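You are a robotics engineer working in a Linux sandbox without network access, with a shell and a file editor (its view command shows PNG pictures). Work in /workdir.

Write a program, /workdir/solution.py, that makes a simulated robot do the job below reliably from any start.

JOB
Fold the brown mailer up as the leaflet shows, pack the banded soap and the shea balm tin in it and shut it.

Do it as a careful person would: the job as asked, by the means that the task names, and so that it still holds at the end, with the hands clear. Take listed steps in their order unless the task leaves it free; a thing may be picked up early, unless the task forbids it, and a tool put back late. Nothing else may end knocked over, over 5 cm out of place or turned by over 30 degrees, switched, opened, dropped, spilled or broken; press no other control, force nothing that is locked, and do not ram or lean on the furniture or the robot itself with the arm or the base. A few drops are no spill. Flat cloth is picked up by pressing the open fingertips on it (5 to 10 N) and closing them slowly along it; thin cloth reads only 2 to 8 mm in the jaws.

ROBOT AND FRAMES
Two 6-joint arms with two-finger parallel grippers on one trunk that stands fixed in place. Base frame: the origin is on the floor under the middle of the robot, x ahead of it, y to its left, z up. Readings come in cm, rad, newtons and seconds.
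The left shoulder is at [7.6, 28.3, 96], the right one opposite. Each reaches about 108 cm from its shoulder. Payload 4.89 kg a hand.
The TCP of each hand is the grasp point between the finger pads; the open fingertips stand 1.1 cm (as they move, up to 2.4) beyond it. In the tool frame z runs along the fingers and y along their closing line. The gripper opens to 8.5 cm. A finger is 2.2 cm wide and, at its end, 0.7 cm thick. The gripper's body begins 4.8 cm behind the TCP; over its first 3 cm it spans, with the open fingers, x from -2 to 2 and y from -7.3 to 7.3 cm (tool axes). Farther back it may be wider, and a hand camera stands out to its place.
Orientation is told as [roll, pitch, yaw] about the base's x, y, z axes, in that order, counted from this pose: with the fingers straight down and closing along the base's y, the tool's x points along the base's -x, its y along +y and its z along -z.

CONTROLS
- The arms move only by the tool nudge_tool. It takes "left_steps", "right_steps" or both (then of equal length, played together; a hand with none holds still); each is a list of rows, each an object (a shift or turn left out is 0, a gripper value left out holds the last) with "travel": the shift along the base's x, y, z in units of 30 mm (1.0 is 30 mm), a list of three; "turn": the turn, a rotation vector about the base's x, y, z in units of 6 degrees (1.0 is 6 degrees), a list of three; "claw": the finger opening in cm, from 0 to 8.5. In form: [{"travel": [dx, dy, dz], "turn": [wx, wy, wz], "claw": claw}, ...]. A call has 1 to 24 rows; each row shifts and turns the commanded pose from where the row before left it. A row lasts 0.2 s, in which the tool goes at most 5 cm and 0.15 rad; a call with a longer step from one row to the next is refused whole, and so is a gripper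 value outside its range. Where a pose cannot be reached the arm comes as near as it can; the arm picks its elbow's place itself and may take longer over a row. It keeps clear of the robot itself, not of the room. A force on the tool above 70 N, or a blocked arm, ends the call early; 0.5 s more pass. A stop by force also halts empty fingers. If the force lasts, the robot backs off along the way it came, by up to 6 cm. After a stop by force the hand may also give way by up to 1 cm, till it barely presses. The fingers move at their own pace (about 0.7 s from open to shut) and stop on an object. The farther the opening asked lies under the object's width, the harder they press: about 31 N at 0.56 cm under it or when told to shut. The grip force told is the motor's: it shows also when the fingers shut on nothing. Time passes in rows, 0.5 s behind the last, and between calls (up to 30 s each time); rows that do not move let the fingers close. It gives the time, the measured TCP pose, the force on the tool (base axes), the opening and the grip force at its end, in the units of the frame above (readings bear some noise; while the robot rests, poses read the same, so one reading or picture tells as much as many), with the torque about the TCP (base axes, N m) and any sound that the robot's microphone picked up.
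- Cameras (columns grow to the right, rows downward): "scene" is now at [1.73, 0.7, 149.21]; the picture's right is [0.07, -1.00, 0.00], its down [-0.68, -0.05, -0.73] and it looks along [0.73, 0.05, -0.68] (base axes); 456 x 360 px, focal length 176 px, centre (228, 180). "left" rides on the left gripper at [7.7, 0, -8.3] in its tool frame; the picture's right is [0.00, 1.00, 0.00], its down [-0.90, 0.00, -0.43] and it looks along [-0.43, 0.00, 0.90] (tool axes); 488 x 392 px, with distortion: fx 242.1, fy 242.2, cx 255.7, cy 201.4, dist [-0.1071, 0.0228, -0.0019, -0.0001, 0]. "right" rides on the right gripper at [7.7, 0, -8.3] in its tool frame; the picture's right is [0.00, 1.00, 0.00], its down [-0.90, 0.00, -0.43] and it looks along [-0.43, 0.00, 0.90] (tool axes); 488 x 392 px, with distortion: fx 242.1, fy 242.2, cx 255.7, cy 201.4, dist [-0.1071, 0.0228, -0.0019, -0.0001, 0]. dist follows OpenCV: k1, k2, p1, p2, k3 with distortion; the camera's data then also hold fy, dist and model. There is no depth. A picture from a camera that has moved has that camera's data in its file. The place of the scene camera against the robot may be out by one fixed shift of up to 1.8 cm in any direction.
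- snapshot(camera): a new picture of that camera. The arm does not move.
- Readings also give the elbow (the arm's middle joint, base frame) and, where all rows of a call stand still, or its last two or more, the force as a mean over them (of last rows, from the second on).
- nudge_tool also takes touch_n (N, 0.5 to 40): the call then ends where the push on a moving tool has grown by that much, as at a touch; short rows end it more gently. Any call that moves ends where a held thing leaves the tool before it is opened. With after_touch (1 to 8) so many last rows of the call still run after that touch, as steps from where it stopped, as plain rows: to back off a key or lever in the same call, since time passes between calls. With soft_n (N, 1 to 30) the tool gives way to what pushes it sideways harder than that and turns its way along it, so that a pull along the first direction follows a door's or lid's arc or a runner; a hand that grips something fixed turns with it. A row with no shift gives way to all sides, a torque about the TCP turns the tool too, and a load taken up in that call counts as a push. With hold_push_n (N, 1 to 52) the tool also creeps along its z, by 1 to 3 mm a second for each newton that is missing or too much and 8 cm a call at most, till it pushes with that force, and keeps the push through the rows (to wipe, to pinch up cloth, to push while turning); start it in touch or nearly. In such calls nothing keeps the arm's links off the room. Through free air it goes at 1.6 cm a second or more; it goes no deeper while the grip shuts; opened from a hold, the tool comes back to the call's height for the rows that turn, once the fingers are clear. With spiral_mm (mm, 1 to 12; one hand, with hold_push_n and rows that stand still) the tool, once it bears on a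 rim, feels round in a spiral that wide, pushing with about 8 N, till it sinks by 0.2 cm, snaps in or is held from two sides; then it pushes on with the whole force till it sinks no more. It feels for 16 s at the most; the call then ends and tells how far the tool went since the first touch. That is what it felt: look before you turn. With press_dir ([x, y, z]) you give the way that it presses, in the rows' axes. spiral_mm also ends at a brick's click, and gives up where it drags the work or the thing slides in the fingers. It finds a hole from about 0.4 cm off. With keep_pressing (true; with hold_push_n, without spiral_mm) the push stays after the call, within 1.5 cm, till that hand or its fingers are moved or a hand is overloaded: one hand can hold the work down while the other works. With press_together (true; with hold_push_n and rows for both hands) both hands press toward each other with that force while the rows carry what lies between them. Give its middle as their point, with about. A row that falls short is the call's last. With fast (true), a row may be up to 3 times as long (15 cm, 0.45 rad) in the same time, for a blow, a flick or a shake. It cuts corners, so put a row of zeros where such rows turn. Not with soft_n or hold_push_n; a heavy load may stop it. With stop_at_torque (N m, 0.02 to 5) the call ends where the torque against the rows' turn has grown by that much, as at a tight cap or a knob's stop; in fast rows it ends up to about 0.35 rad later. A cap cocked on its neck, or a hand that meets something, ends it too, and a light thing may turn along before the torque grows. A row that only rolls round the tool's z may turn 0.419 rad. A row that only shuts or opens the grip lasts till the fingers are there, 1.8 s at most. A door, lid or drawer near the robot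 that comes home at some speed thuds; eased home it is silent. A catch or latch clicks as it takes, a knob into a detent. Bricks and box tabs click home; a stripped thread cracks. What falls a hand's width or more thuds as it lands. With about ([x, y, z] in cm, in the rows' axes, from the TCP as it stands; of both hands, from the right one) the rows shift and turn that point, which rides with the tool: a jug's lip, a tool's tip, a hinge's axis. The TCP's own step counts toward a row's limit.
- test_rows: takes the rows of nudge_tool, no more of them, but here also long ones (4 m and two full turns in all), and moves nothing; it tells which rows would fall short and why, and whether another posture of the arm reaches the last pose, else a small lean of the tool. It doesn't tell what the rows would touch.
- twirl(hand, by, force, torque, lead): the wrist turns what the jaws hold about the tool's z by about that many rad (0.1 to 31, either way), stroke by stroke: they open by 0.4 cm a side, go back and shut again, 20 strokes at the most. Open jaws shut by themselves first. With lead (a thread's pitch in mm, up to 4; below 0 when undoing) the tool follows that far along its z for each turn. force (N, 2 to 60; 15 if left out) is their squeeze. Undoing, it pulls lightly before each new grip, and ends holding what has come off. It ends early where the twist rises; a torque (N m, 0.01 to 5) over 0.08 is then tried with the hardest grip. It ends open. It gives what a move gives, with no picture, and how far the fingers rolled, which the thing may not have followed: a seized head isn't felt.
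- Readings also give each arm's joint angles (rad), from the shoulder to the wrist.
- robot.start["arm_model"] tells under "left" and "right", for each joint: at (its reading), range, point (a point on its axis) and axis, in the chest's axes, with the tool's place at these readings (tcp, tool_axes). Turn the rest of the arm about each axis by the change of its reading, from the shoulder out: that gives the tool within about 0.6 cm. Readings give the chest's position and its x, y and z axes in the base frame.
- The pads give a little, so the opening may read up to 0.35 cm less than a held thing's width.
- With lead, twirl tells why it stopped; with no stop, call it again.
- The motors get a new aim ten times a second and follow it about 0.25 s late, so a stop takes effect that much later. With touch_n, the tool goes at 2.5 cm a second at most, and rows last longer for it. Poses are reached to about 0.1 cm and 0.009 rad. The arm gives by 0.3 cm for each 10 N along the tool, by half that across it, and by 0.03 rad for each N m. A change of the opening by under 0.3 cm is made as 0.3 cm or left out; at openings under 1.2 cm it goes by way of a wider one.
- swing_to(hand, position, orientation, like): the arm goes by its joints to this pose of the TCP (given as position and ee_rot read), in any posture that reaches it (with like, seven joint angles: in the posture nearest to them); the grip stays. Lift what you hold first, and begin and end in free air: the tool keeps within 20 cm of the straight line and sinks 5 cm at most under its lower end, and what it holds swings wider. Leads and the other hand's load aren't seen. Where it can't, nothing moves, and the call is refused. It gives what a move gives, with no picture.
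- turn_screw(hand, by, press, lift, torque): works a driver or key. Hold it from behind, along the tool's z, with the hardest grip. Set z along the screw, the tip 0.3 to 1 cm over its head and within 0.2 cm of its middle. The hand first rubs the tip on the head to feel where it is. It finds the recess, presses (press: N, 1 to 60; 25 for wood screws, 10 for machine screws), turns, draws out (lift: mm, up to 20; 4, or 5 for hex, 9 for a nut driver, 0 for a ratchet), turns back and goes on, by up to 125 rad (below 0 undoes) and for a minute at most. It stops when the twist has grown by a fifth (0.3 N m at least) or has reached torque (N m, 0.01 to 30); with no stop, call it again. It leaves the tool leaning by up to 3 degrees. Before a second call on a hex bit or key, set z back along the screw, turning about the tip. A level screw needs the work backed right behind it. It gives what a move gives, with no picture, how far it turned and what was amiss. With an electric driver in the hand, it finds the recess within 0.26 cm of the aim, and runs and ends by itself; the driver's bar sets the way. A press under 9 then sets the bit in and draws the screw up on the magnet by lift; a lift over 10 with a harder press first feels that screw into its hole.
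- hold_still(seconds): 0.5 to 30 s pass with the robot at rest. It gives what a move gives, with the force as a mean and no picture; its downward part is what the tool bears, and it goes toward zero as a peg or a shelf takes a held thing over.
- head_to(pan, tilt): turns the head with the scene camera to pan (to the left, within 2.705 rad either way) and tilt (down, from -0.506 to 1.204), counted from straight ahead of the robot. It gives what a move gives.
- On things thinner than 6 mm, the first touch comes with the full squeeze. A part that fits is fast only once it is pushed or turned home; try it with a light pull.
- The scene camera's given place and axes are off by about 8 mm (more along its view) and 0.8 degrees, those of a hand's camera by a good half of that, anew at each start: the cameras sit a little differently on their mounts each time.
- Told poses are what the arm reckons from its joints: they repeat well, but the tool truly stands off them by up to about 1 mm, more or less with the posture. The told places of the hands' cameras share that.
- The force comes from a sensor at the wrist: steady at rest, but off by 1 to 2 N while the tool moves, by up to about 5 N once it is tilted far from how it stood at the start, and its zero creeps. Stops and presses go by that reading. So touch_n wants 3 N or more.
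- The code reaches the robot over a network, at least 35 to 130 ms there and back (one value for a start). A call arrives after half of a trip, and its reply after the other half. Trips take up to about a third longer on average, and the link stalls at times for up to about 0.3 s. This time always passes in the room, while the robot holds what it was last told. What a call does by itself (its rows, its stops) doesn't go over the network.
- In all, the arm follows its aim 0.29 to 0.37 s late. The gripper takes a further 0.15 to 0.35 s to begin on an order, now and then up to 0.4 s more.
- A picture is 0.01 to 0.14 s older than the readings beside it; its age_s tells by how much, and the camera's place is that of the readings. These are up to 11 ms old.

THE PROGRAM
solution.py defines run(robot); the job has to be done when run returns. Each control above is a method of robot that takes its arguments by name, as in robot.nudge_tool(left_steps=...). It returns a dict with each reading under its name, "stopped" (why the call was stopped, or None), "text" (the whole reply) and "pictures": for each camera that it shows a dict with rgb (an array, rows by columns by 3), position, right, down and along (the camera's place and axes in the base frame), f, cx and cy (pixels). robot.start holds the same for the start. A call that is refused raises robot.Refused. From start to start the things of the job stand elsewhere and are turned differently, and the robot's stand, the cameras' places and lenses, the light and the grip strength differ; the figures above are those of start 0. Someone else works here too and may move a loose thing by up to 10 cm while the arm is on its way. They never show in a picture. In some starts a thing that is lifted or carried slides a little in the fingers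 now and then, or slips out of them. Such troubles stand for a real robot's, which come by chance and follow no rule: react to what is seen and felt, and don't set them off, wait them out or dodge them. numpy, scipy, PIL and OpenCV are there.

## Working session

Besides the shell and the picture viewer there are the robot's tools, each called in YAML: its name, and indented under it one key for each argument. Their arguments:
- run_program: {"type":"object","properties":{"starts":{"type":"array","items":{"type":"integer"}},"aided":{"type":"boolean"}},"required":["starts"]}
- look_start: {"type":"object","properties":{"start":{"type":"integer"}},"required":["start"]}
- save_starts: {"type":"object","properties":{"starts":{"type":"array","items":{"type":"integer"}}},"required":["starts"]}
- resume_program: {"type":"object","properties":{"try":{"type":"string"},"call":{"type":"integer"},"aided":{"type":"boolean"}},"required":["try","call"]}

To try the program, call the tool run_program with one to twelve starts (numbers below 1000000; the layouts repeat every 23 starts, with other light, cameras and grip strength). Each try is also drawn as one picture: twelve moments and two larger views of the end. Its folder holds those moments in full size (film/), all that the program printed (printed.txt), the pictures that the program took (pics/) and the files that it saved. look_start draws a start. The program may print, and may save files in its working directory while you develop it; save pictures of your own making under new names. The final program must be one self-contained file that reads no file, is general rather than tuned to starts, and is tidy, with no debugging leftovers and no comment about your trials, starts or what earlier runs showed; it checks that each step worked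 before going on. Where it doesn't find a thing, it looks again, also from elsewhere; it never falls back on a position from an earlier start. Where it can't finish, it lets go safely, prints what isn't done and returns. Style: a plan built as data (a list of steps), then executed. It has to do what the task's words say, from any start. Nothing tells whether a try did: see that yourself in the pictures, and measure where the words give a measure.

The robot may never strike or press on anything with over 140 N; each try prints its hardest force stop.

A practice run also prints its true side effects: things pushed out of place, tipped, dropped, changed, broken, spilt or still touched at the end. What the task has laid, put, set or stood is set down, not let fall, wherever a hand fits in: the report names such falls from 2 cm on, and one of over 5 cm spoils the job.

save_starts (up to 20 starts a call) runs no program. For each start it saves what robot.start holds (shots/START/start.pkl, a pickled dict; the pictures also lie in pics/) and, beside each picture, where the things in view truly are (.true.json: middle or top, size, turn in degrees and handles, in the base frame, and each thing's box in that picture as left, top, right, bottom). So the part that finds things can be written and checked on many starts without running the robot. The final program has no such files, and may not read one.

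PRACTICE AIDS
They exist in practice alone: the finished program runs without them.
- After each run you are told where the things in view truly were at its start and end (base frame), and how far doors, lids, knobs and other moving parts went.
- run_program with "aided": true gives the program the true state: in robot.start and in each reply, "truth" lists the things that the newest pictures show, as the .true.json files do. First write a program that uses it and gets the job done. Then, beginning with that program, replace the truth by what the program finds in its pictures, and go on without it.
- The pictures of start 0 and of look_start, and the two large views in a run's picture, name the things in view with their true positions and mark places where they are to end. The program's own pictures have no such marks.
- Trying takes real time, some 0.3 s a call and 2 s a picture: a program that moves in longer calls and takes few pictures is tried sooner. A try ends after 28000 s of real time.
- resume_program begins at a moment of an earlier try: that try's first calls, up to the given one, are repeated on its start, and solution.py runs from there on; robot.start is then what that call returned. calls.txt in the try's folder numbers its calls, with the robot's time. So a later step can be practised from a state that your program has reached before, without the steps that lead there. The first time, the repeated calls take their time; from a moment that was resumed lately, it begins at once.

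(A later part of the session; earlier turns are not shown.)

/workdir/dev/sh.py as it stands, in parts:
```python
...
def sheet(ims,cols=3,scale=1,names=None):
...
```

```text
truly, at the start (base frame, cm): brown mailer middle [75.4, 24.7, 74.1], turned -53.0 degrees; banded soap middle [104.3, 17.4, 75.0], turned -5.0 degrees; brown mailer inside top [75.7, 24.9, 74.3], turned -53.0 degrees; shea balm tin middle [91.8, -1.6, 74.9], turned 51.0 degrees; brown mailer left inner wall middle [64.6, 39.2, 74.1], turned to -0.0 degrees (shut 90.0, open 0.0); gift tray middle [53.0, 56.6, 75.4], turned -45.0 degrees; brown mailer left wall top middle [66.5, 36.7, 74.1], turned to -0.0 degrees (shut 90.0, open 0.0); brown mailer left front ear middle [62.7, 28.5, 74.1], turned to -0.0 degrees (shut 90.0, open 0.0); brown mailer left outer wall middle [68.4, 34.1, 74.1], turned to -0.0 degrees (shut 90.0, open 0.0); brown mailer left back ear middle [75.3, 38.0, 74.1], turned to 0.0 degrees (shut 90.0, open 0.0); brown mailer front wall middle [69.0, 19.9, 74.1], turned to 0.0 degrees (shut 90.0, open 0.0); brown mailer left lid wing middle [82.4, 42.1, 74.1], turned to 0.0 degrees (shut 90.0, open 0.0); brown mailer back wall middle [81.9, 29.5, 74.1], turned to -0.0 degrees (shut 90.0, open 0.0)
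truly, at the end (base frame, cm): brown mailer right wall top middle [76.8, 14.2, 80.0], turned to 87.2 degrees (shut 90.0, open 0.0); brown mailer right outer wall middle [76.8, 13.8, 77.1], turned to 89.5 degrees (shut 90.0, open 0.0); brown mailer right inner wall middle [76.7, 14.5, 77.2], turned to 92.0 degrees (shut 90.0, open 0.0); brown mailer right lid wing middle [76.6, 15.1, 77.6], turned to 94.5 degrees (shut 90.0, open 0.0); brown mailer lid middle [74.7, 22.4, 79.7], turned to 91.3 degrees (shut 90.0, open 0.0); brown mailer front wall middle [69.6, 21.1, 77.0], turned to 89.4 degrees (shut 90.0, open 0.0); brown mailer left wall top middle [72.4, 30.6, 79.9], turned to 92.5 degrees (shut 90.0, open 0.0); brown mailer left lid wing middle [72.8, 29.8, 77.6], turned to 91.2 degrees (shut 90.0, open 0.0); brown mailer left outer wall middle [72.4, 31.0, 77.1], turned to 89.5 degrees (shut 90.0, open 0.0); gift tray middle [53.0, 56.6, 75.4], turned -45.0 degrees
truly, parts that move: brown mailer left inner wall turns from 90 (shut) to 0 (open) degrees: -0 at the start, -0 to 108.6 on the way, 86.8 at the end; brown mailer left wall top turns from 90 (shut) to 0 (open) degrees: -0 at the start, -0 to 98.7 on the way, 92.5 at the end; brown mailer left front ear turns from 90 (shut) to 0 (open) degrees: -0 at the start, -11.9 to 161.4 on the way, 89.4 at the end; brown mailer left outer wall turns from 90 (shut) to 0 (open) degrees: -0 at the start, -0.1 to 90.5 on the way, 89.5 at the end; brown mailer left back ear turns from 90 (shut) to 0 (open) degrees: 0 at the start, -78.6 to 156.2 on the way, 89.5 at the end; brown mailer front wall turns from 90 (shut) to 0 (open) degrees: 0 at the start, -4.9 to 140.5 on the way, 89.4 at the end; brown mailer left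 lid wing turns from 90 (shut) to 0 (open) degrees: 0 at the start, -8.7 to 160.1 on the way, 91.2 at the end; brown mailer back wall turns from 90 (shut) to 0 (open) degrees: -0 at the start, -3.4 to 161.1 on the way, 91 at the end
pack the tin: the shea balm tin is not in the fingers
The mailer is folded, packed and shut.

start 23006: the program ran to its end; ended at 645 s after 277 calls; force stops 0; side effects: none; picture: runs/057_start23006/film.png
truly, at the start (base frame, cm): brown mailer middle [72.6, 19.9, 74.1], turned -23.0 degrees; banded soap middle [94.9, 21.5, 75.0], turned 20.0 degrees; brown mailer inside top [72.7, 20.2, 74.3], turned -23.0 degrees; shea balm tin middle [89.1, 1.0, 74.9], turned -104.0 degrees; brown mailer left inner wall middle [55.9, 26.9, 74.1], turned to -0.0 degrees (shut 90.0, open 0.0); brown mailer left back ear middle [65.7, 31.3, 74.1], turned to 0.0 degrees (shut 90.0, open 0.0); brown mailer left lid wing middle [69.7, 38.4, 74.1], turned to 0.0 degrees (shut 90.0, open 0.0); brown mailer left wall top middle [58.8, 25.7, 74.1], turned to -0.0 degrees (shut 90.0, open 0.0); gift tray middle [46.0, 56.6, 75.4], turned -45.0 degrees; brown mailer left outer wall middle [61.7, 24.4, 74.1], turned to -0.0 degrees (shut 90.0, open 0.0); brown mailer left front ear middle [59.6, 16.7, 74.1], turned to -0.0 degrees (shut 90.0, open 0.0); brown mailer lid middle [78.8, 34.6, 74.1], turned to -0.0 degrees (shut 90.0, open 0.0); brown mailer back wall middle [75.7, 27.3, 74.1], turned to -0.0 degrees (shut 90.0, open 0.0); brown mailer tuck flap middle [81.7, 41.5, 74.1], turned to -0.0 degrees (shut 90.0, open 0.0); brown mailer front wall middle [69.5, 12.5, 74.1], turned to 0.0 degrees (shut 90.0, open 0.0);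 brown mailer right lid wing middle [87.8, 30.8, 74.1], turned to 0.0 degrees (shut 90.0, open 0.0)
truly, at the end (base frame, cm): brown mailer right wall top middle [73.9, 10.5, 79.9], turned to 90.9 degrees (shut 90.0, open 0.0); brown mailer right outer wall middle [74.0, 10.2, 77.1], turned to 89.5 degrees (shut 90.0, open 0.0); brown mailer right lid wing middle [73.7, 11.5, 77.7], turned to 94.0 degrees (shut 90.0, open 0.0); brown mailer right inner wall middle [73.8, 10.9, 77.1], turned to 88.4 degrees (shut 90.0, open 0.0); brown mailer front wall middle [66.6, 17.3, 77.0], turned to 89.3 degrees (shut 90.0, open 0.0); brown mailer tuck flap middle [66.9, 17.4, 77.1], turned to 89.0 degrees (shut 90.0, open 0.0); brown mailer lid middle [71.6, 18.7, 79.8], turned to 90.6 degrees (shut 90.0, open 0.0); brown mailer left wall top middle [69.3, 26.9, 79.9], turned to 92.6 degrees (shut 90.0, open 0.0); brown mailer left lid wing middle [69.6, 26.1, 77.7], turned to 91.5 degrees (shut 90.0, open 0.0); brown mailer left outer wall middle [69.2, 27.2, 77.1], turned to 89.5 degrees (shut 90.0, open 0.0); gift tray middle [46.0, 56.6, 75.4], turned -45.0 degrees
truly, parts that move: brown mailer left inner wall turns from 90 (shut) to 0 (open) degrees: -0 at the start, -0 to 109.5 on the way, 86.7 at the end; brown mailer left back ear turns from 90 (shut) to 0 (open) degrees: 0 at the start, -77.8 to 158.3 on the way, 89.5 at the end; brown mailer left lid wing turns from 90 (shut) to 0 (open) degrees: 0 at the start, -8.6 to 158.1 on the way, 91.5 at the end; brown mailer left wall top turns from 90 (shut) to 0 (open) degrees: -0 at the start, -0 to 98.7 on the way, 92.6 at the end; brown mailer left outer wall turns from 90 (shut) to 0 (open) degrees: -0 at the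 start, -0.1 to 90.5 on the way, 89.5 at the end; brown mailer left front ear turns from 90 (shut) to 0 (open) degrees: -0 at the start, -10.5 to 158.5 on the way, 89.4 at the end; brown mailer lid turns from 90 (shut) to 0 (open) degrees: -0 at the start, -48.1 to 90.6 on the way, 90.6 at the end; brown mailer back wall turns from 90 (shut) to 0 (open) degrees: -0 at the start, -3.6 to 160.9 on the way, 91.1 at the end
pack the soap: the banded soap is not in the fingers
The mailer is folded, packed and shut.

start 23010: the program ran to its end; ended at 633 s after 256 calls; force stops 0; side effects: none; picture: runs/057_start23010/film.png
truly, at the start (base frame, cm): brown mailer middle [78.3, 16.8, 74.2], turned -33.0 degrees; banded soap middle [103.6, 14.2, 75.0], turned -140.0 degrees; brown mailer inside top [78.5, 17.1, 74.3], turned -33.0 degrees; shea balm tin middle [93.5, 11.4, 75.2], turned -128.0 degrees; brown mailer left inner wall middle [63.1, 26.6, 74.2], turned to -0.0 degrees (shut 90.0, open 0.0); brown mailer left wall top middle [65.7, 24.9, 74.2], turned to -0.0 degrees (shut 90.0, open 0.0); brown mailer left outer wall middle [68.5, 23.2, 74.2], turned to -0.0 degrees (shut 90.0, open 0.0); brown mailer left front ear middle [65.0, 16.0, 74.2], turned to -0.0 degrees (shut 90.0, open 0.0); brown mailer left back ear middle [73.6, 29.3, 74.1], turned to 0.0 degrees (shut 90.0, open 0.0); brown mailer left lid wing middle [78.8, 35.5, 74.1], turned to 0.0 degrees (shut 90.0, open 0.0); gift tray middle [46.0, 56.6, 75.4], turned -45.0 degrees; brown mailer front wall middle [73.9, 10.1, 74.2], turned to -0.0 degrees (shut 90.0, open 0.0); brown mailer back wall middle [82.7, 23.5, 74.1], turned to 0.0 degrees (shut 90.0, open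 0.0); brown mailer lid middle [87.0, 30.2, 74.1], turned to -0.0 degrees (shut 90.0, open 0.0); brown mailer right front ear middle [83.0, 4.3, 74.2], turned to -0.0 degrees (shut 90.0, open 0.0)
truly, at the end (base frame, cm): brown mailer right wall top middle [74.4, 9.5, 79.9], turned to 93.5 degrees (shut 90.0, open 0.0); brown mailer right outer wall middle [74.4, 9.2, 77.1], turned to 89.5 degrees (shut 90.0, open 0.0); brown mailer right lid wing middle [74.2, 10.5, 77.7], turned to 94.1 degrees (shut 90.0, open 0.0); brown mailer right inner wall middle [74.3, 9.9, 77.1], turned to 85.8 degrees (shut 90.0, open 0.0); brown mailer front wall middle [67.2, 16.4, 77.0], turned to 89.2 degrees (shut 90.0, open 0.0); brown mailer lid middle [72.2, 17.8, 79.8], turned to 91.0 degrees (shut 90.0, open 0.0); brown mailer left wall top middle [70.0, 26.0, 79.9], turned to 92.2 degrees (shut 90.0, open 0.0); brown mailer back wall middle [77.1, 19.1, 77.1], turned to 91.2 degrees (shut 90.0, open 0.0); brown mailer left lid wing middle [70.3, 25.2, 77.7], turned to 91.0 degrees (shut 90.0, open 0.0); brown mailer left outer wall middle [69.9, 26.3, 77.1], turned to 89.5 degrees (shut 90.0, open 0.0); gift tray middle [46.0, 56.6, 75.4], turned -45.0 degrees
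truly, parts that move: brown mailer left inner wall turns from 90 (shut) to 0 (open) degrees: -0 at the start, -0 to 108.9 on the way, 87 at the end; brown mailer left wall top turns from 90 (shut) to 0 (open) degrees: -0 at the start, -0 to 99 on the way, 92.2 at the end; brown mailer left outer wall turns from 90 (shut) to 0 (open) degrees: -0 at the start, -0.1 to 90.5 on the way, 89.5 at the end; brown mailer left front ear turns from 90 (shut) to 0 (open) degrees: -0 at the start, -12 to 163.6 on the way, 89.4 at the end; brown mailer left back ear turns from 90 (shut) to 0 (open) degrees: 0 at the start, -77.5 to 152.4 on the way, 89.5 at the end; brown mailer left lid wing turns from 90 (shut) to 0 (open) degrees: 0 at the start, -8.5 to 158.9 on the way, 91 at the end; brown mailer front wall turns from 90 (shut) to 0 (open) degrees: -0 at the start, -5.3 to 140.6 on the way, 89.2 at the end; brown mailer back wall turns from 90 (shut) to 0 (open) degrees: 0 at the start, -3.6 to 160.8 on the way, 91.2 at the end
The mailer is folded, packed and shut.

start 23011: the program ran to its end; ended at 611 s after 248 calls; force stops 0; side effects: none; picture: runs/057_start23011/film.png
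truly, at the start (base frame, cm): brown mailer middle [78.9, 17.8, 74.1], turned -58.0 degrees; banded soap middle [105.4, 16.3, 75.0], turned 152.0 degrees; brown mailer inside top [79.2, 18.0, 74.3], turned -58.0 degrees; shea balm tin middle [99.0, 9.3, 74.9], turned 61.0 degrees; brown mailer left inner wall middle [69.3, 33.2, 74.1], turned to -0.0 degrees (shut 90.0, open 0.0); brown mailer left wall top middle [70.9, 30.5, 74.1], turned to -0.0 degrees (shut 90.0, open 0.0); brown mailer left front ear middle [66.5, 22.7, 74.1], turned to -0.0 degrees (shut 90.0, open 0.0); brown mailer left outer wall middle [72.7, 27.8, 74.1], turned to -0.0 degrees (shut 90.0, open 0.0); gift tray middle [49.5, 53.0, 75.4], turned -45.0 degrees; brown mailer left back ear middle [79.9, 31.1, 74.1], turned to 0.0 degrees (shut 90.0, open 0.0); brown mailer front wall middle [72.0, 13.5, 74.1], turned to 0.0 degrees (shut 90.0, open 0.0); brown mailer left lid wing middle [87.3, 34.5, 74.1], turned to 0.0 degrees (shut 90.0, open 0.0); brown mailer back wall middle [85.7, 22.0, 74.1], turned to -0.0 degrees (shut 90.0, open 0.0)
truly, at the end (base frame, cm): brown mailer right wall top middle [76.4, 7.9, 79.9], turned to 92.1 degrees (shut 90.0, open 0.0); brown mailer right outer wall middle [76.5, 7.6, 77.1], turned to 89.5 degrees (shut 90.0, open 0.0); brown mailer right lid wing middle [76.2, 8.9, 77.7], turned to 94.6 degrees (shut 90.0, open 0.0); brown mailer right inner wall middle [76.3, 8.3, 77.1], turned to 87.2 degrees (shut 90.0, open 0.0); brown mailer lid middle [74.3, 16.1, 79.8], turned to 90.8 degrees (shut 90.0, open 0.0); brown mailer front wall middle [69.2, 14.8, 77.0], turned to 89.3 degrees (shut 90.0, open 0.0); brown mailer tuck flap middle [69.5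, 14.9, 77.1], turned to 88.8 degrees (shut 90.0, open 0.0); brown mailer left wall top middle [72.0, 24.4, 79.9], turned to 92.2 degrees (shut 90.0, open 0.0); brown mailer back wall middle [79.1, 17.4, 77.1], turned to 91.0 degrees (shut 90.0, open 0.0); brown mailer left lid wing middle [72.4, 23.4, 77.7], turned to 94.2 degrees (shut 90.0, open 0.0); brown mailer left outer wall middle [71.9, 24.7, 77.1], turned to 89.5 degrees (shut 90.0, open 0.0); gift tray middle [49.5, 53.0, 75.4], turned -45.0 degrees
truly, parts that move: brown mailer left inner wall turns from 90 (shut) to 0 (open) degrees: -0 at the start, -0 to 108 on the way, 87.1 at the end; brown mailer left wall top turns from 90 (shut) to 0 (open) degrees: -0 at the start, -0 to 98.3 on the way, 92.2 at the end; brown mailer left front ear turns from 90 (shut) to 0 (open) degrees: -0 at the start, -13.2 to 159.1 on the way, 89.4 at the end; brown mailer left outer wall turns from 90 (shut) to 0 (open) degrees: -0 at the start, -0.1 to 90.5 on the way, 89.5 at the end; brown mailer left back ear turns from 90 (shut) to 0 (open) degrees: 0 at the start, -77.6 to 153.5 on the way, 89.5 at the end; brown mailer front wall turns from 90 (shut) to 0 (open) degrees: 0 at the start, -5.6 to 141.2 on the way, 89.3 at the end; brown mailer left lid wing turns from 90 (shut) to 0 (open) degrees: 0 at the start, -8.2 to 161.4 on the way, 94.2 at the end; brown mailer back wall turns from 90 (shut) to 0 (open) degrees: -0 at the start, -3.1 to 160.8 on the way, 91 at the end
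The mailer is folded, packed and shut.

start 23015: the program ran to its end; ended at 596 s after 248 calls; force stops 0; side effects: none; picture: runs/057_start23015/film.png
truly, at the start (base frame, cm): brown mailer middle [80.2, 17.6, 74.2], turned -55.0 degrees; banded soap middle [103.3, 19.1, 75.2], turned -66.0 degrees; brown mailer inside top [80.5, 17.8, 74.3], turned -55.0 degrees; shea balm tin middle [85.6, 2.9, 75.2], turned 139.0 degrees; brown mailer left inner wall middle [69.8, 32.4, 74.2], turned to -0.0 degrees (shut 90.0, open 0.0); brown mailer left wall top middle [71.6, 29.8, 74.2], turned to -0.0 degrees (shut 90.0, open 0.0); brown mailer left outer wall middle [73.4, 27.2, 74.2], turned to -0.0 degrees (shut 90.0, open 0.0); brown mailer left back ear middle [80.5, 30.9, 74.2], turned to 0.0 degrees (shut 90.0, open 0.0); brown mailer left front ear middle [67.6, 21.8, 74.1], turned to -0.0 degrees (shut 90.0, open 0.0); brown mailer left lid wing middle [87.6, 34.8, 74.2], turned to 0.0 degrees (shut 90.0, open 0.0); brown mailer back wall middle [86.8, 22.2, 74.2], turned to 0.0 degrees (shut 90.0, open 0.0); brown mailer front wall middle [73.7, 13.0, 74.1], turned to 0.0 degrees (shut 90.0, open 0.0); brown mailer lid middle [93.3, 26.8, 74.2], turned to -0.0 degrees (shut 90.0, open 0.0); gift tray middle [49.5, 60.1, 75.4], turned -45.0 degrees; mailer leaflet middle [104.6, 49.0, 87.3], turned -46.0 degrees; brown mailer right front ear middle [79.9, 4.2, 74.2], turned to 0.0 degrees (shut 90.0, open 0.0)
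truly, at the end (base frame, cm): brown mailer right wall top middle [81.4, 8.8, 80.0], turned to 89.4 degrees (shut 90.0, open 0.0); brown mailer right outer wall middle [81.5, 8.4, 77.1], turned to 89.5 degrees (shut 90.0, open 0.0); brown mailer right inner wall middle [81.4, 9.1, 77.1], turned to 89.9 degrees (shut 90.0, open 0.0); brown mailer right lid wing middle [81.3, 9.8, 77.7], turned to 95.6 degrees (shut 90.0, open 0.0); brown mailer front wall middle [74.4, 15.9, 77.0], turned to 89.4 degrees (shut 90.0, open 0.0); brown mailer tuck flap middle [74.7, 15.9, 77.1], turned to 88.6 degrees (shut 90.0, open 0.0); brown mailer lid middle [79.5, 17.1, 79.8], turned to 91.0 degrees (shut 90.0, open 0.0); brown mailer left wall top middle [77.5, 25.3, 79.9], turned to 90.8 degrees (shut 90.0, open 0.0); brown mailer back wall middle [84.4, 18.2, 77.1], turned to 91.0 degrees (shut 90.0, open 0.0); brown mailer left lid wing middle [77.8, 24.5, 77.7], turned to 93.1 degrees (shut 90.0, open 0.0); brown mailer left outer wall middle [77.4, 25.7, 77.1], turned to 89.5 degrees (shut 90.0, open 0.0)
truly, parts that move: brown mailer left inner wall turns from 90 (shut) to 0 (open) degrees: -0 at the start, -0 to 106.2 on the way, 88.5 at the end; brown mailer left wall top turns from 90 (shut) to 0 (open) degrees: -0 at the start, -0 to 99 on the way, 90.8 at the end; brown mailer left outer wall turns from 90 (shut) to 0 (open) degrees: -0 at the start, -0 to 90.5 on the way, 89.5 at the end; brown mailer left back ear turns from 90 (shut) to 0 (open) degrees: 0 at the start, -77.4 to 155.2 on the way, 89.4 at the end; brown mailer left front ear turns from 90 (shut) to 0 (open) degrees: -0 at the start, -11.1 to 159.6 on the way, 89.4 at the end; brown mailer left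 lid wing turns from 90 (shut) to 0 (open) degrees: 0 at the start, -8.7 to 160.2 on the way, 93.1 at the end; brown mailer back wall turns from 90 (shut) to 0 (open) degrees: 0 at the start, -3.1 to 160.7 on the way, 91 at the end; brown mailer front wall turns from 90 (shut) to 0 (open) degrees: 0 at the start, -4.1 to 140.1 on the way, 89.4 at the end
The mailer is folded, packed and shut.

start 23017: the program ran to its end; ended at 604 s after 258 calls; force stops 0; side effects: none; picture: runs/057_start23017/film.png
truly, at the start (base frame, cm): brown mailer middle [74.1, 19.4, 74.1], turned -36.0 degrees; banded soap middle [84.5, -3.7, 75.0], turned 56.0 degrees; brown mailer inside top [74.3, 19.7, 74.3], turned -36.0 degrees; shea balm tin middle [94.7, 4.3, 74.9], turned 42.0 degrees; brown mailer left inner wall middle [59.5, 30.0, 74.1], turned to -0.0 degrees (shut 90.0, open 0.0); brown mailer left wall top middle [62.0, 28.2, 74.1], turned to -0.0 degrees (shut 90.0, open 0.0); brown mailer left outer wall middle [64.6, 26.3, 74.1], turned to -0.0 degrees (shut 90.0, open 0.0); brown mailer left front ear middle [60.8, 19.3, 74.1], turned to -0.0 degrees (shut 90.0, open 0.0); brown mailer left back ear middle [70.1, 32.1, 74.1], turned to 0.0 degrees (shut 90.0, open 0.0); gift tray middle [46.0, 56.6, 75.4], turned -45.0 degrees; brown mailer left lid wing middle [75.6, 38.0, 74.1], turned to 0.0 degrees (shut 90.0, open 0.0); brown mailer front wall middle [69.4, 12.9, 74.1], turned to 0.0 degrees (shut 90.0, open 0.0); brown mailer back wall middle [78.9, 25.9, 74.1], turned to -0.0 degrees (shut 90.0, open 0.0); brown mailer lid middle [83.5, 32.2, 74.1], turned to -0.0 degrees (shut 90.0, open 0.0); brown mailer right front ear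 middle [78.1, 6.6, 74.1], turned to -0.0 degrees (shut 90.0, open 0.0); brown mailer tuck flap middle [87.9, 38.3, 74.1], turned to -0.0 degrees (shut 90.0, open 0.0)
truly, at the end (base frame, cm): brown mailer right wall top middle [74.6, 9.4, 79.9], turned to 92.2 degrees (shut 90.0, open 0.0); brown mailer right outer wall middle [74.7, 9.1, 77.1], turned to 89.5 degrees (shut 90.0, open 0.0); brown mailer right lid wing middle [74.5, 10.3, 77.6], turned to 91.8 degrees (shut 90.0, open 0.0); brown mailer right inner wall middle [74.5, 9.8, 77.1], turned to 87.0 degrees (shut 90.0, open 0.0); brown mailer front wall middle [67.5, 16.4, 77.0], turned to 89.4 degrees (shut 90.0, open 0.0); brown mailer lid middle [72.5, 17.7, 79.7], turned to 91.5 degrees (shut 90.0, open 0.0); brown mailer left wall top middle [70.4, 25.9, 79.9], turned to 92.6 degrees (shut 90.0, open 0.0); brown mailer back wall middle [77.4, 18.9, 77.1], turned to 91.0 degrees (shut 90.0, open 0.0); brown mailer left lid wing middle [70.7, 25.1, 77.6], turned to 90.1 degrees (shut 90.0, open 0.0); brown mailer left outer wall middle [70.3, 26.2, 77.1], turned to 89.5 degrees (shut 90.0, open 0.0); gift tray middle [46.0, 56.6, 75.4], turned -45.0 degrees
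truly, parts that move: brown mailer left inner wall turns from 90 (shut) to 0 (open) degrees: -0 at the start, -0 to 108.5 on the way, 86.7 at the end; brown mailer left wall top turns from 90 (shut) to 0 (open) degrees: -0 at the start, -0 to 98.8 on the way, 92.6 at the end; brown mailer left outer wall turns from 90 (shut) to 0 (open) degrees: -0 at the start, -0.1 to 90.5 on the way, 89.5 at the end; brown mailer left front ear turns from 90 (shut) to 0 (open) degrees: -0 at the start, -13.2 to 159.1 on the way, 89.4 at the end; brown mailer left back ear turns from 90 (shut) to 0 (open) degrees: 0 at the start, -77.8 to 156.1 on the way, 89.5 at the end; brown mailer left lid wing turns from 90 (shut) to 0 (open) degrees: 0 at the start, -8.5 to 159.5 on the way, 90.1 at the end; brown mailer front wall turns from 90 (shut) to 0 (open) degrees: 0 at the start, -5.1 to 141.1 on the way, 89.4 at the end; brown mailer back wall turns from 90 (shut) to 0 (open) degrees: -0 at the start, -3.7 to 160.9 on the way, 91 at the end
The mailer is folded, packed and shut.

start 23018: the program ran to its end; ended at 625 s after 258 calls; force stops 0; side effects: none; picture: runs/057_start23018/film.png
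truly, at the start (base frame, cm): brown mailer middle [80.2, 16.5, 74.2], turned -40.0 degrees; banded soap middle [89.4, 1.7, 75.3], turned -23.0 degrees; brown mailer inside top [80.4, 16.8, 74.3], turned -40.0 degrees; shea balm tin middle [94.9, 19.4, 75.2], turned 59.0 degrees; brown mailer left inner wall middle [66.2, 28.1, 74.2], turned to -0.0 degrees (shut 90.0, open 0.0); brown mailer left wall top middle [68.6, 26.1, 74.2], turned to -0.0 degrees (shut 90.0, open 0.0); brown mailer left outer wall middle [71.1, 24.0, 74.2], turned to -0.0 degrees (shut 90.0, open 0.0); brown mailer left front ear middle [66.8, 17.3, 74.2], turned to -0.0 degrees (shut 90.0, open 0.0); gift tray middle [46.0, 56.6, 75.4], turned -45.0 degrees; brown mailer right front ear middle [83.4, 3.5, 74.2], turned to 0.0 degrees (shut 90.0, open 0.0); brown mailer front wall middle [75.0, 10.3, 74.2], turned to 0.0 degrees (shut 90.0, open 0.0); brown mailer left back ear middle [76.9, 29.4, 74.2], turned to 0.0 degrees (shut 90.0, open 0.0); brown mailer left lid wing middle [82.8, 35.0, 74.1], turned to 0.0 degrees (shut 90.0, open 0.0)
truly, at the end (base frame, cm): brown mailer right wall top middle [76.9, 7.2, 80.0], turned to 89.8 degrees (shut 90.0, open 0.0); brown mailer right outer wall middle [77.0, 6.9, 77.1], turned to 89.5 degrees (shut 90.0, open 0.0); brown mailer right lid wing middle [76.7, 8.2, 77.8], turned to 95.7 degrees (shut 90.0, open 0.0); brown mailer right inner wall middle [76.8, 7.6, 77.1], turned to 89.5 degrees (shut 90.0, open 0.0); brown mailer lid middle [74.8, 15.4, 79.9], turned to 89.9 degrees (shut 90.0, open 0.0); brown mailer tuck flap middle [70.0, 14.2, 77.2], turned to 89.7 degrees (shut 90.0, open 0.0); brown mailer front wall middle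 [69.7, 14.1, 77.0], turned to 89.2 degrees (shut 90.0, open 0.0); brown mailer left wall top middle [72.6, 23.7, 79.9], turned to 91.0 degrees (shut 90.0, open 0.0); brown mailer left lid wing middle [72.9, 22.8, 77.8], turned to 93.8 degrees (shut 90.0, open 0.0); brown mailer left outer wall middle [72.6, 24.0, 77.1], turned to 89.5 degrees (shut 90.0, open 0.0); gift tray middle [46.0, 56.6, 75.4], turned -45.0 degrees
truly, parts that move: brown mailer left inner wall turns from 90 (shut) to 0 (open) degrees: -0 at the start, -0 to 110.3 on the way, 88.3 at the end; brown mailer left wall top turns from 90 (shut) to 0 (open) degrees: -0 at the start, -0 to 98.9 on the way, 91 at the end; brown mailer left outer wall turns from 90 (shut) to 0 (open) degrees: -0 at the start, -0.1 to 90.5 on the way, 89.5 at the end; brown mailer left front ear turns from 90 (shut) to 0 (open) degrees: -0 at the start, -15.3 to 160.9 on the way, 89.4 at the end; brown mailer right front ear turns from 90 (shut) to 0 (open) degrees: 0 at the start, -15.3 to 161.3 on the way, 89.4 at the end; brown mailer front wall turns from 90 (shut) to 0 (open) degrees: 0 at the start, -4.6 to 142.1 on the way, 89.2 at the end; brown mailer left back ear turns from 90 (shut) to 0 (open) degrees: 0 at the start, -77.5 to 155 on the way, 89.5 at the end; brown mailer left lid wing turns from 90 (shut) to 0 (open) degrees: 0 at the start, -8.4 to 160.8 on the way, 93.8 at the end
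The mailer is folded, packed and shut.

start 23019: the program ran to its end; ended at 642 s after 271 calls; force stops 0; side effects: none; picture: runs/057_start23019/film.png
truly, at the start (base frame, cm): brown mailer middle [77.9, 20.3, 74.1], turned -17.0 degrees; banded soap middle [92.4, -2.1, 75.0], turned -75.0 degrees; brown mailer inside top [78.0, 20.7, 74.3], turned -17.0 degrees; shea balm tin middle [99.6, 5.3, 74.9], turned -95.0 degrees; brown mailer left inner wall middle [60.5, 25.6, 74.1], turned to -0.0 degrees (shut 90.0, open 0.0); brown mailer left wall top middle [63.5, 24.7, 74.1], turned to -0.0 degrees (shut 90.0, open 0.0); brown mailer left back ear middle [69.9, 31.0, 74.1], turned to 0.0 degrees (shut 90.0, open 0.0); brown mailer left outer wall middle [66.6, 23.7, 74.1], turned to -0.0 degrees (shut 90.0, open 0.0); brown mailer left lid wing middle [73.2, 38.5, 74.1], turned to 0.0 degrees (shut 90.0, open 0.0); brown mailer left front ear middle [65.3, 15.9, 74.1], turned to -0.0 degrees (shut 90.0, open 0.0); brown mailer back wall middle [80.2, 28.0, 74.1], turned to -0.0 degrees (shut 90.0, open 0.0); gift tray middle [49.5, 53.0, 75.4], turned -45.0 degrees; brown mailer lid middle [82.5, 35.6, 74.1], turned to -0.0 degrees (shut 90.0, open 0.0); brown mailer front wall middle [75.5, 12.6, 74.1], turned to 0.0 degrees (shut 90.0, open 0.0); brown mailer tuck flap middle [84.7, 42.7, 74.1], turned to -0.0 degrees (shut 90.0, open 0.0); brown mailer right back ear middle [90.5, 24.7, 74.1], turned to 0.0 degrees (shut 90.0, open 0.0)
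truly, at the end (base frame, cm): brown mailer right wall top middle [74.6, 9.6, 80.0], turned to 89.4 degrees (shut 90.0, open 0.0); brown mailer right outer wall middle [74.7, 9.3, 77.1], turned to 89.5 degrees (shut 90.0, open 0.0); brown mailer right inner wall middle [74.5, 10.0, 77.1], turned to 89.9 degrees (shut 90.0, open 0.0); brown mailer right lid wing middle [74.4, 10.6, 77.7], turned to 95.9 degrees (shut 90.0, open 0.0); brown mailer front wall middle [67.3, 16.5, 77.0], turned to 89.4 degrees (shut 90.0, open 0.0); brown mailer lid middle [72.4, 17.8, 79.8], turned to 91.2 degrees (shut 90.0, open 0.0); brown mailer tuck flap middle [67.6, 16.5, 77.0], turned to 88.4 degrees (shut 90.0, open 0.0); brown mailer left wall top middle [70.1, 26.0, 79.9], turned to 92.8 degrees (shut 90.0, open 0.0); brown mailer back wall middle [77.3, 19.2, 77.1], turned to 91.0 degrees (shut 90.0, open 0.0); brown mailer left lid wing middle [70.5, 25.1, 77.7], turned to 94.1 degrees (shut 90.0, open 0.0); brown mailer left outer wall middle [70.0, 26.4, 77.1], turned to 89.5 degrees (shut 90.0, open 0.0); gift tray middle [49.5, 53.0, 75.4], turned -45.0 degrees
truly, parts that move: brown mailer left inner wall turns from 90 (shut) to 0 (open) degrees: -0 at the start, -0 to 99.6 on the way, 86.5 at the end; brown mailer left wall top turns from 90 (shut) to 0 (open) degrees: -0 at the start, -0 to 98.6 on the way, 92.8 at the end; brown mailer left back ear turns from 90 (shut) to 0 (open) degrees: 0 at the start, -77.8 to 155 on the way, 89.5 at the end; brown mailer left outer wall turns from 90 (shut) to 0 (open) degrees: -0 at the start, -0.1 to 90.5 on the way, 89.5 at the end; brown mailer left lid wing turns from 90 (shut) to 0 (open) degrees: 0 at the start,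 -9 to 161.7 on the way, 94.1 at the end; brown mailer left front ear turns from 90 (shut) to 0 (open) degrees: -0 at the start, -11.4 to 158.1 on the way, 89.4 at the end; brown mailer back wall turns from 90 (shut) to 0 (open) degrees: -0 at the start, -3.5 to 160.8 on the way, 91 at the end; brown mailer lid turns from 90 (shut) to 0 (open) degrees: -0 at the start, -46.5 to 91.2 on the way, 91.2 at the end
clear the mailer's way: the banded soap is not in the fingers
The mailer is folded, packed and shut.
```

```bash
cd /workdir
cmp solution.py bak/final_056.py && python3 - <<'E'
exec(open('dev/sh.py').read())
ims, names = [], []
for d in sorted(glob.glob('runs/057_*')):
    ps = sorted(glob.glob(d + '/pics/*.png'))
    for p in (ps[-3], ps[-1]):
        ims.append(np.array(Image.open(p).convert('RGB'))[::-1, ::-1][150:340, 135:335]); names.append(d[-5:])
sheet(ims, 8, 1.0, names)
E
for s in 23005 23006 23019; do echo == $s; ls runs/057_start$s/pics | grep png | tr '\n' ' ' | sed 's/.png//g; s/_left/l/g; s/_right/r/g'; echo; done
```

```text
== 23005
000l 000r 000_scene 004l 006l 009l 012l 019l 021l 024l 029l 037l 039l 042l 044l 049l 057l 061l 069l 078l 081l 083l 085l 096l 110l 121l 126r 138l 165l 178r 205r 213r 222l 231l 237l 240l 242l 246l 249l 256l 258l 260l 262l 269l 271l 274l 276l 280l 282l 288l 297l 308l 
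== 23006
000l 000r 000_scene 004l 006l 009l 012l 019l 021l 024l 029l 036l 038l 041l 043l 048l 055l 057l 066l 075l 084l 092l 094l 096l 099l 109l 123l 134l 138r 151l 180l 192r 219r 227r 236l 245l 251l 254l 256l 263l 265l 267l 269l 274l 277l 283l 285l 288l 290l 294l 296l 302l 311l 322l 
== 23019
000l 000r 000_scene 004l 006l 009l 012l 019l 021l 024l 029l 036l 038l 041l 043l 053l 055l 058l 060l 065l 073l 075l 085l 093l 101l 103l 105l 107l 118l 131l 142l 146r 158l 187l 199r 227r 235r 244l 253l 259l 262l 264l 268l 271l 277l 280l 282l 284l 288l 290l 297l 305l 315l 
```

View /workdir/v/a.png

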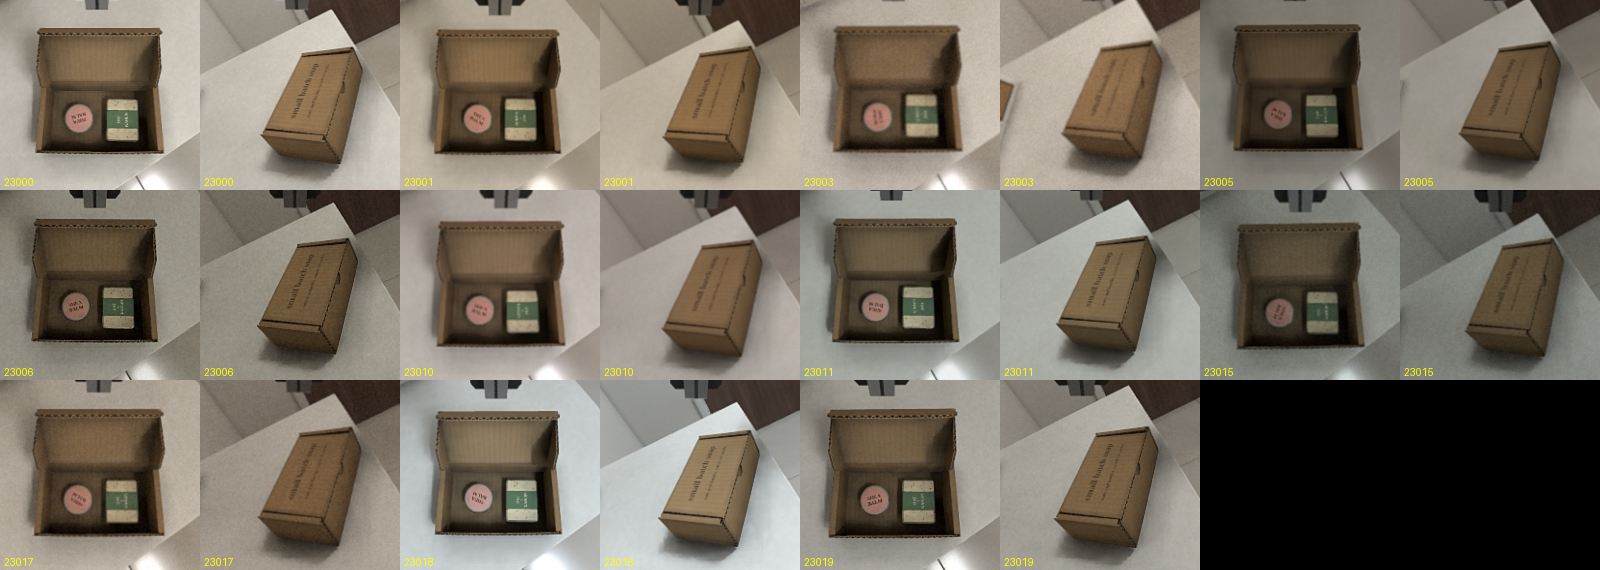

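```bash
cd /workdir && python3 - <<'E'
exec(open('dev/sh.py').read())
ims,names=[],[]
for s,ns in ((23005,(260,262,269,274)),(23006,(254,256,263,267)),(23019,(41,43,53,55))):
    for n in ns:
        p=glob.glob(f'runs/057_start{s}/pics/{n:03d}_*.png')[0]
        ims.append(np.array(Image.open(p).convert('RGB'))[::-1,::-1]); names.append(f'{s} {n}')
sheet(ims,4,0.7,names)
E
```

```text
(no output)
```

View /workdir/v/a.png

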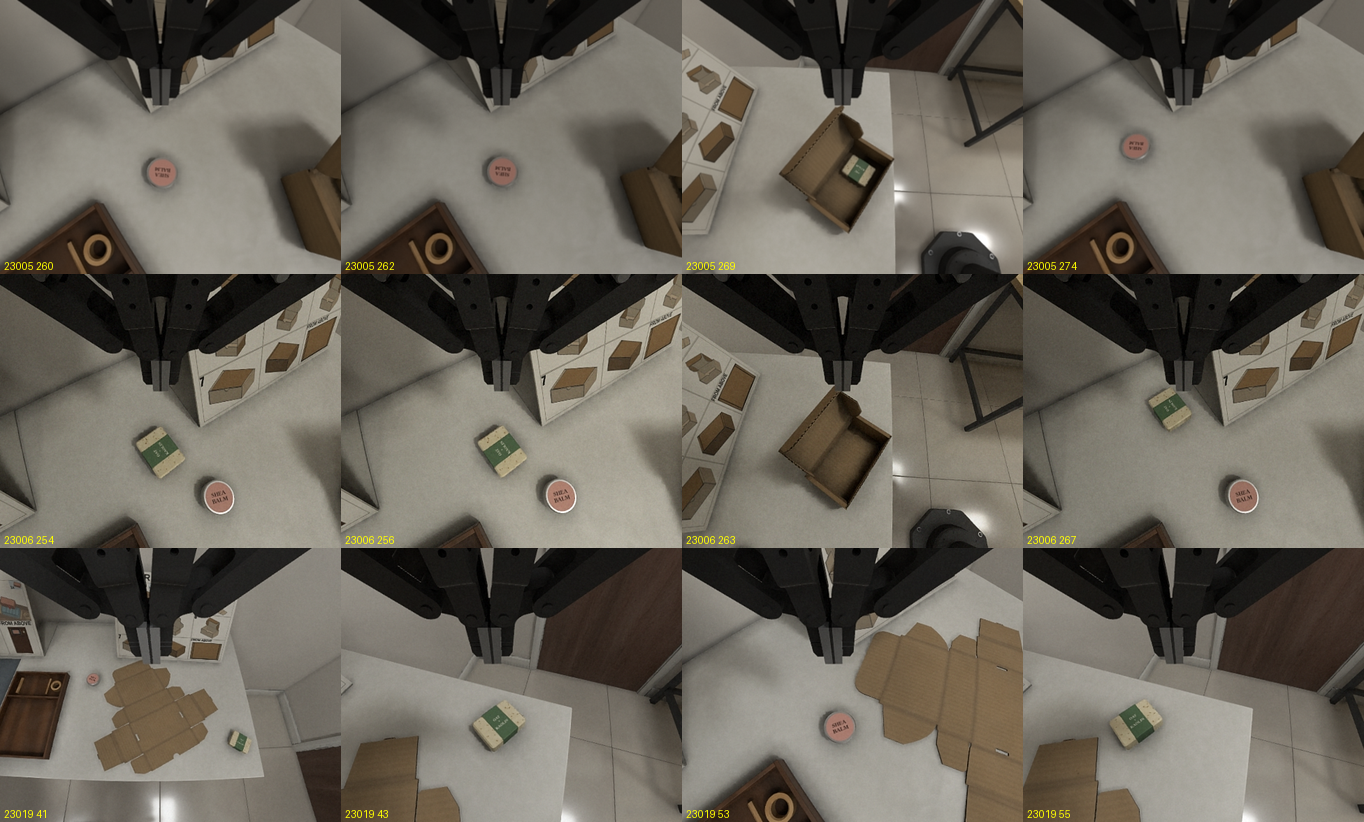

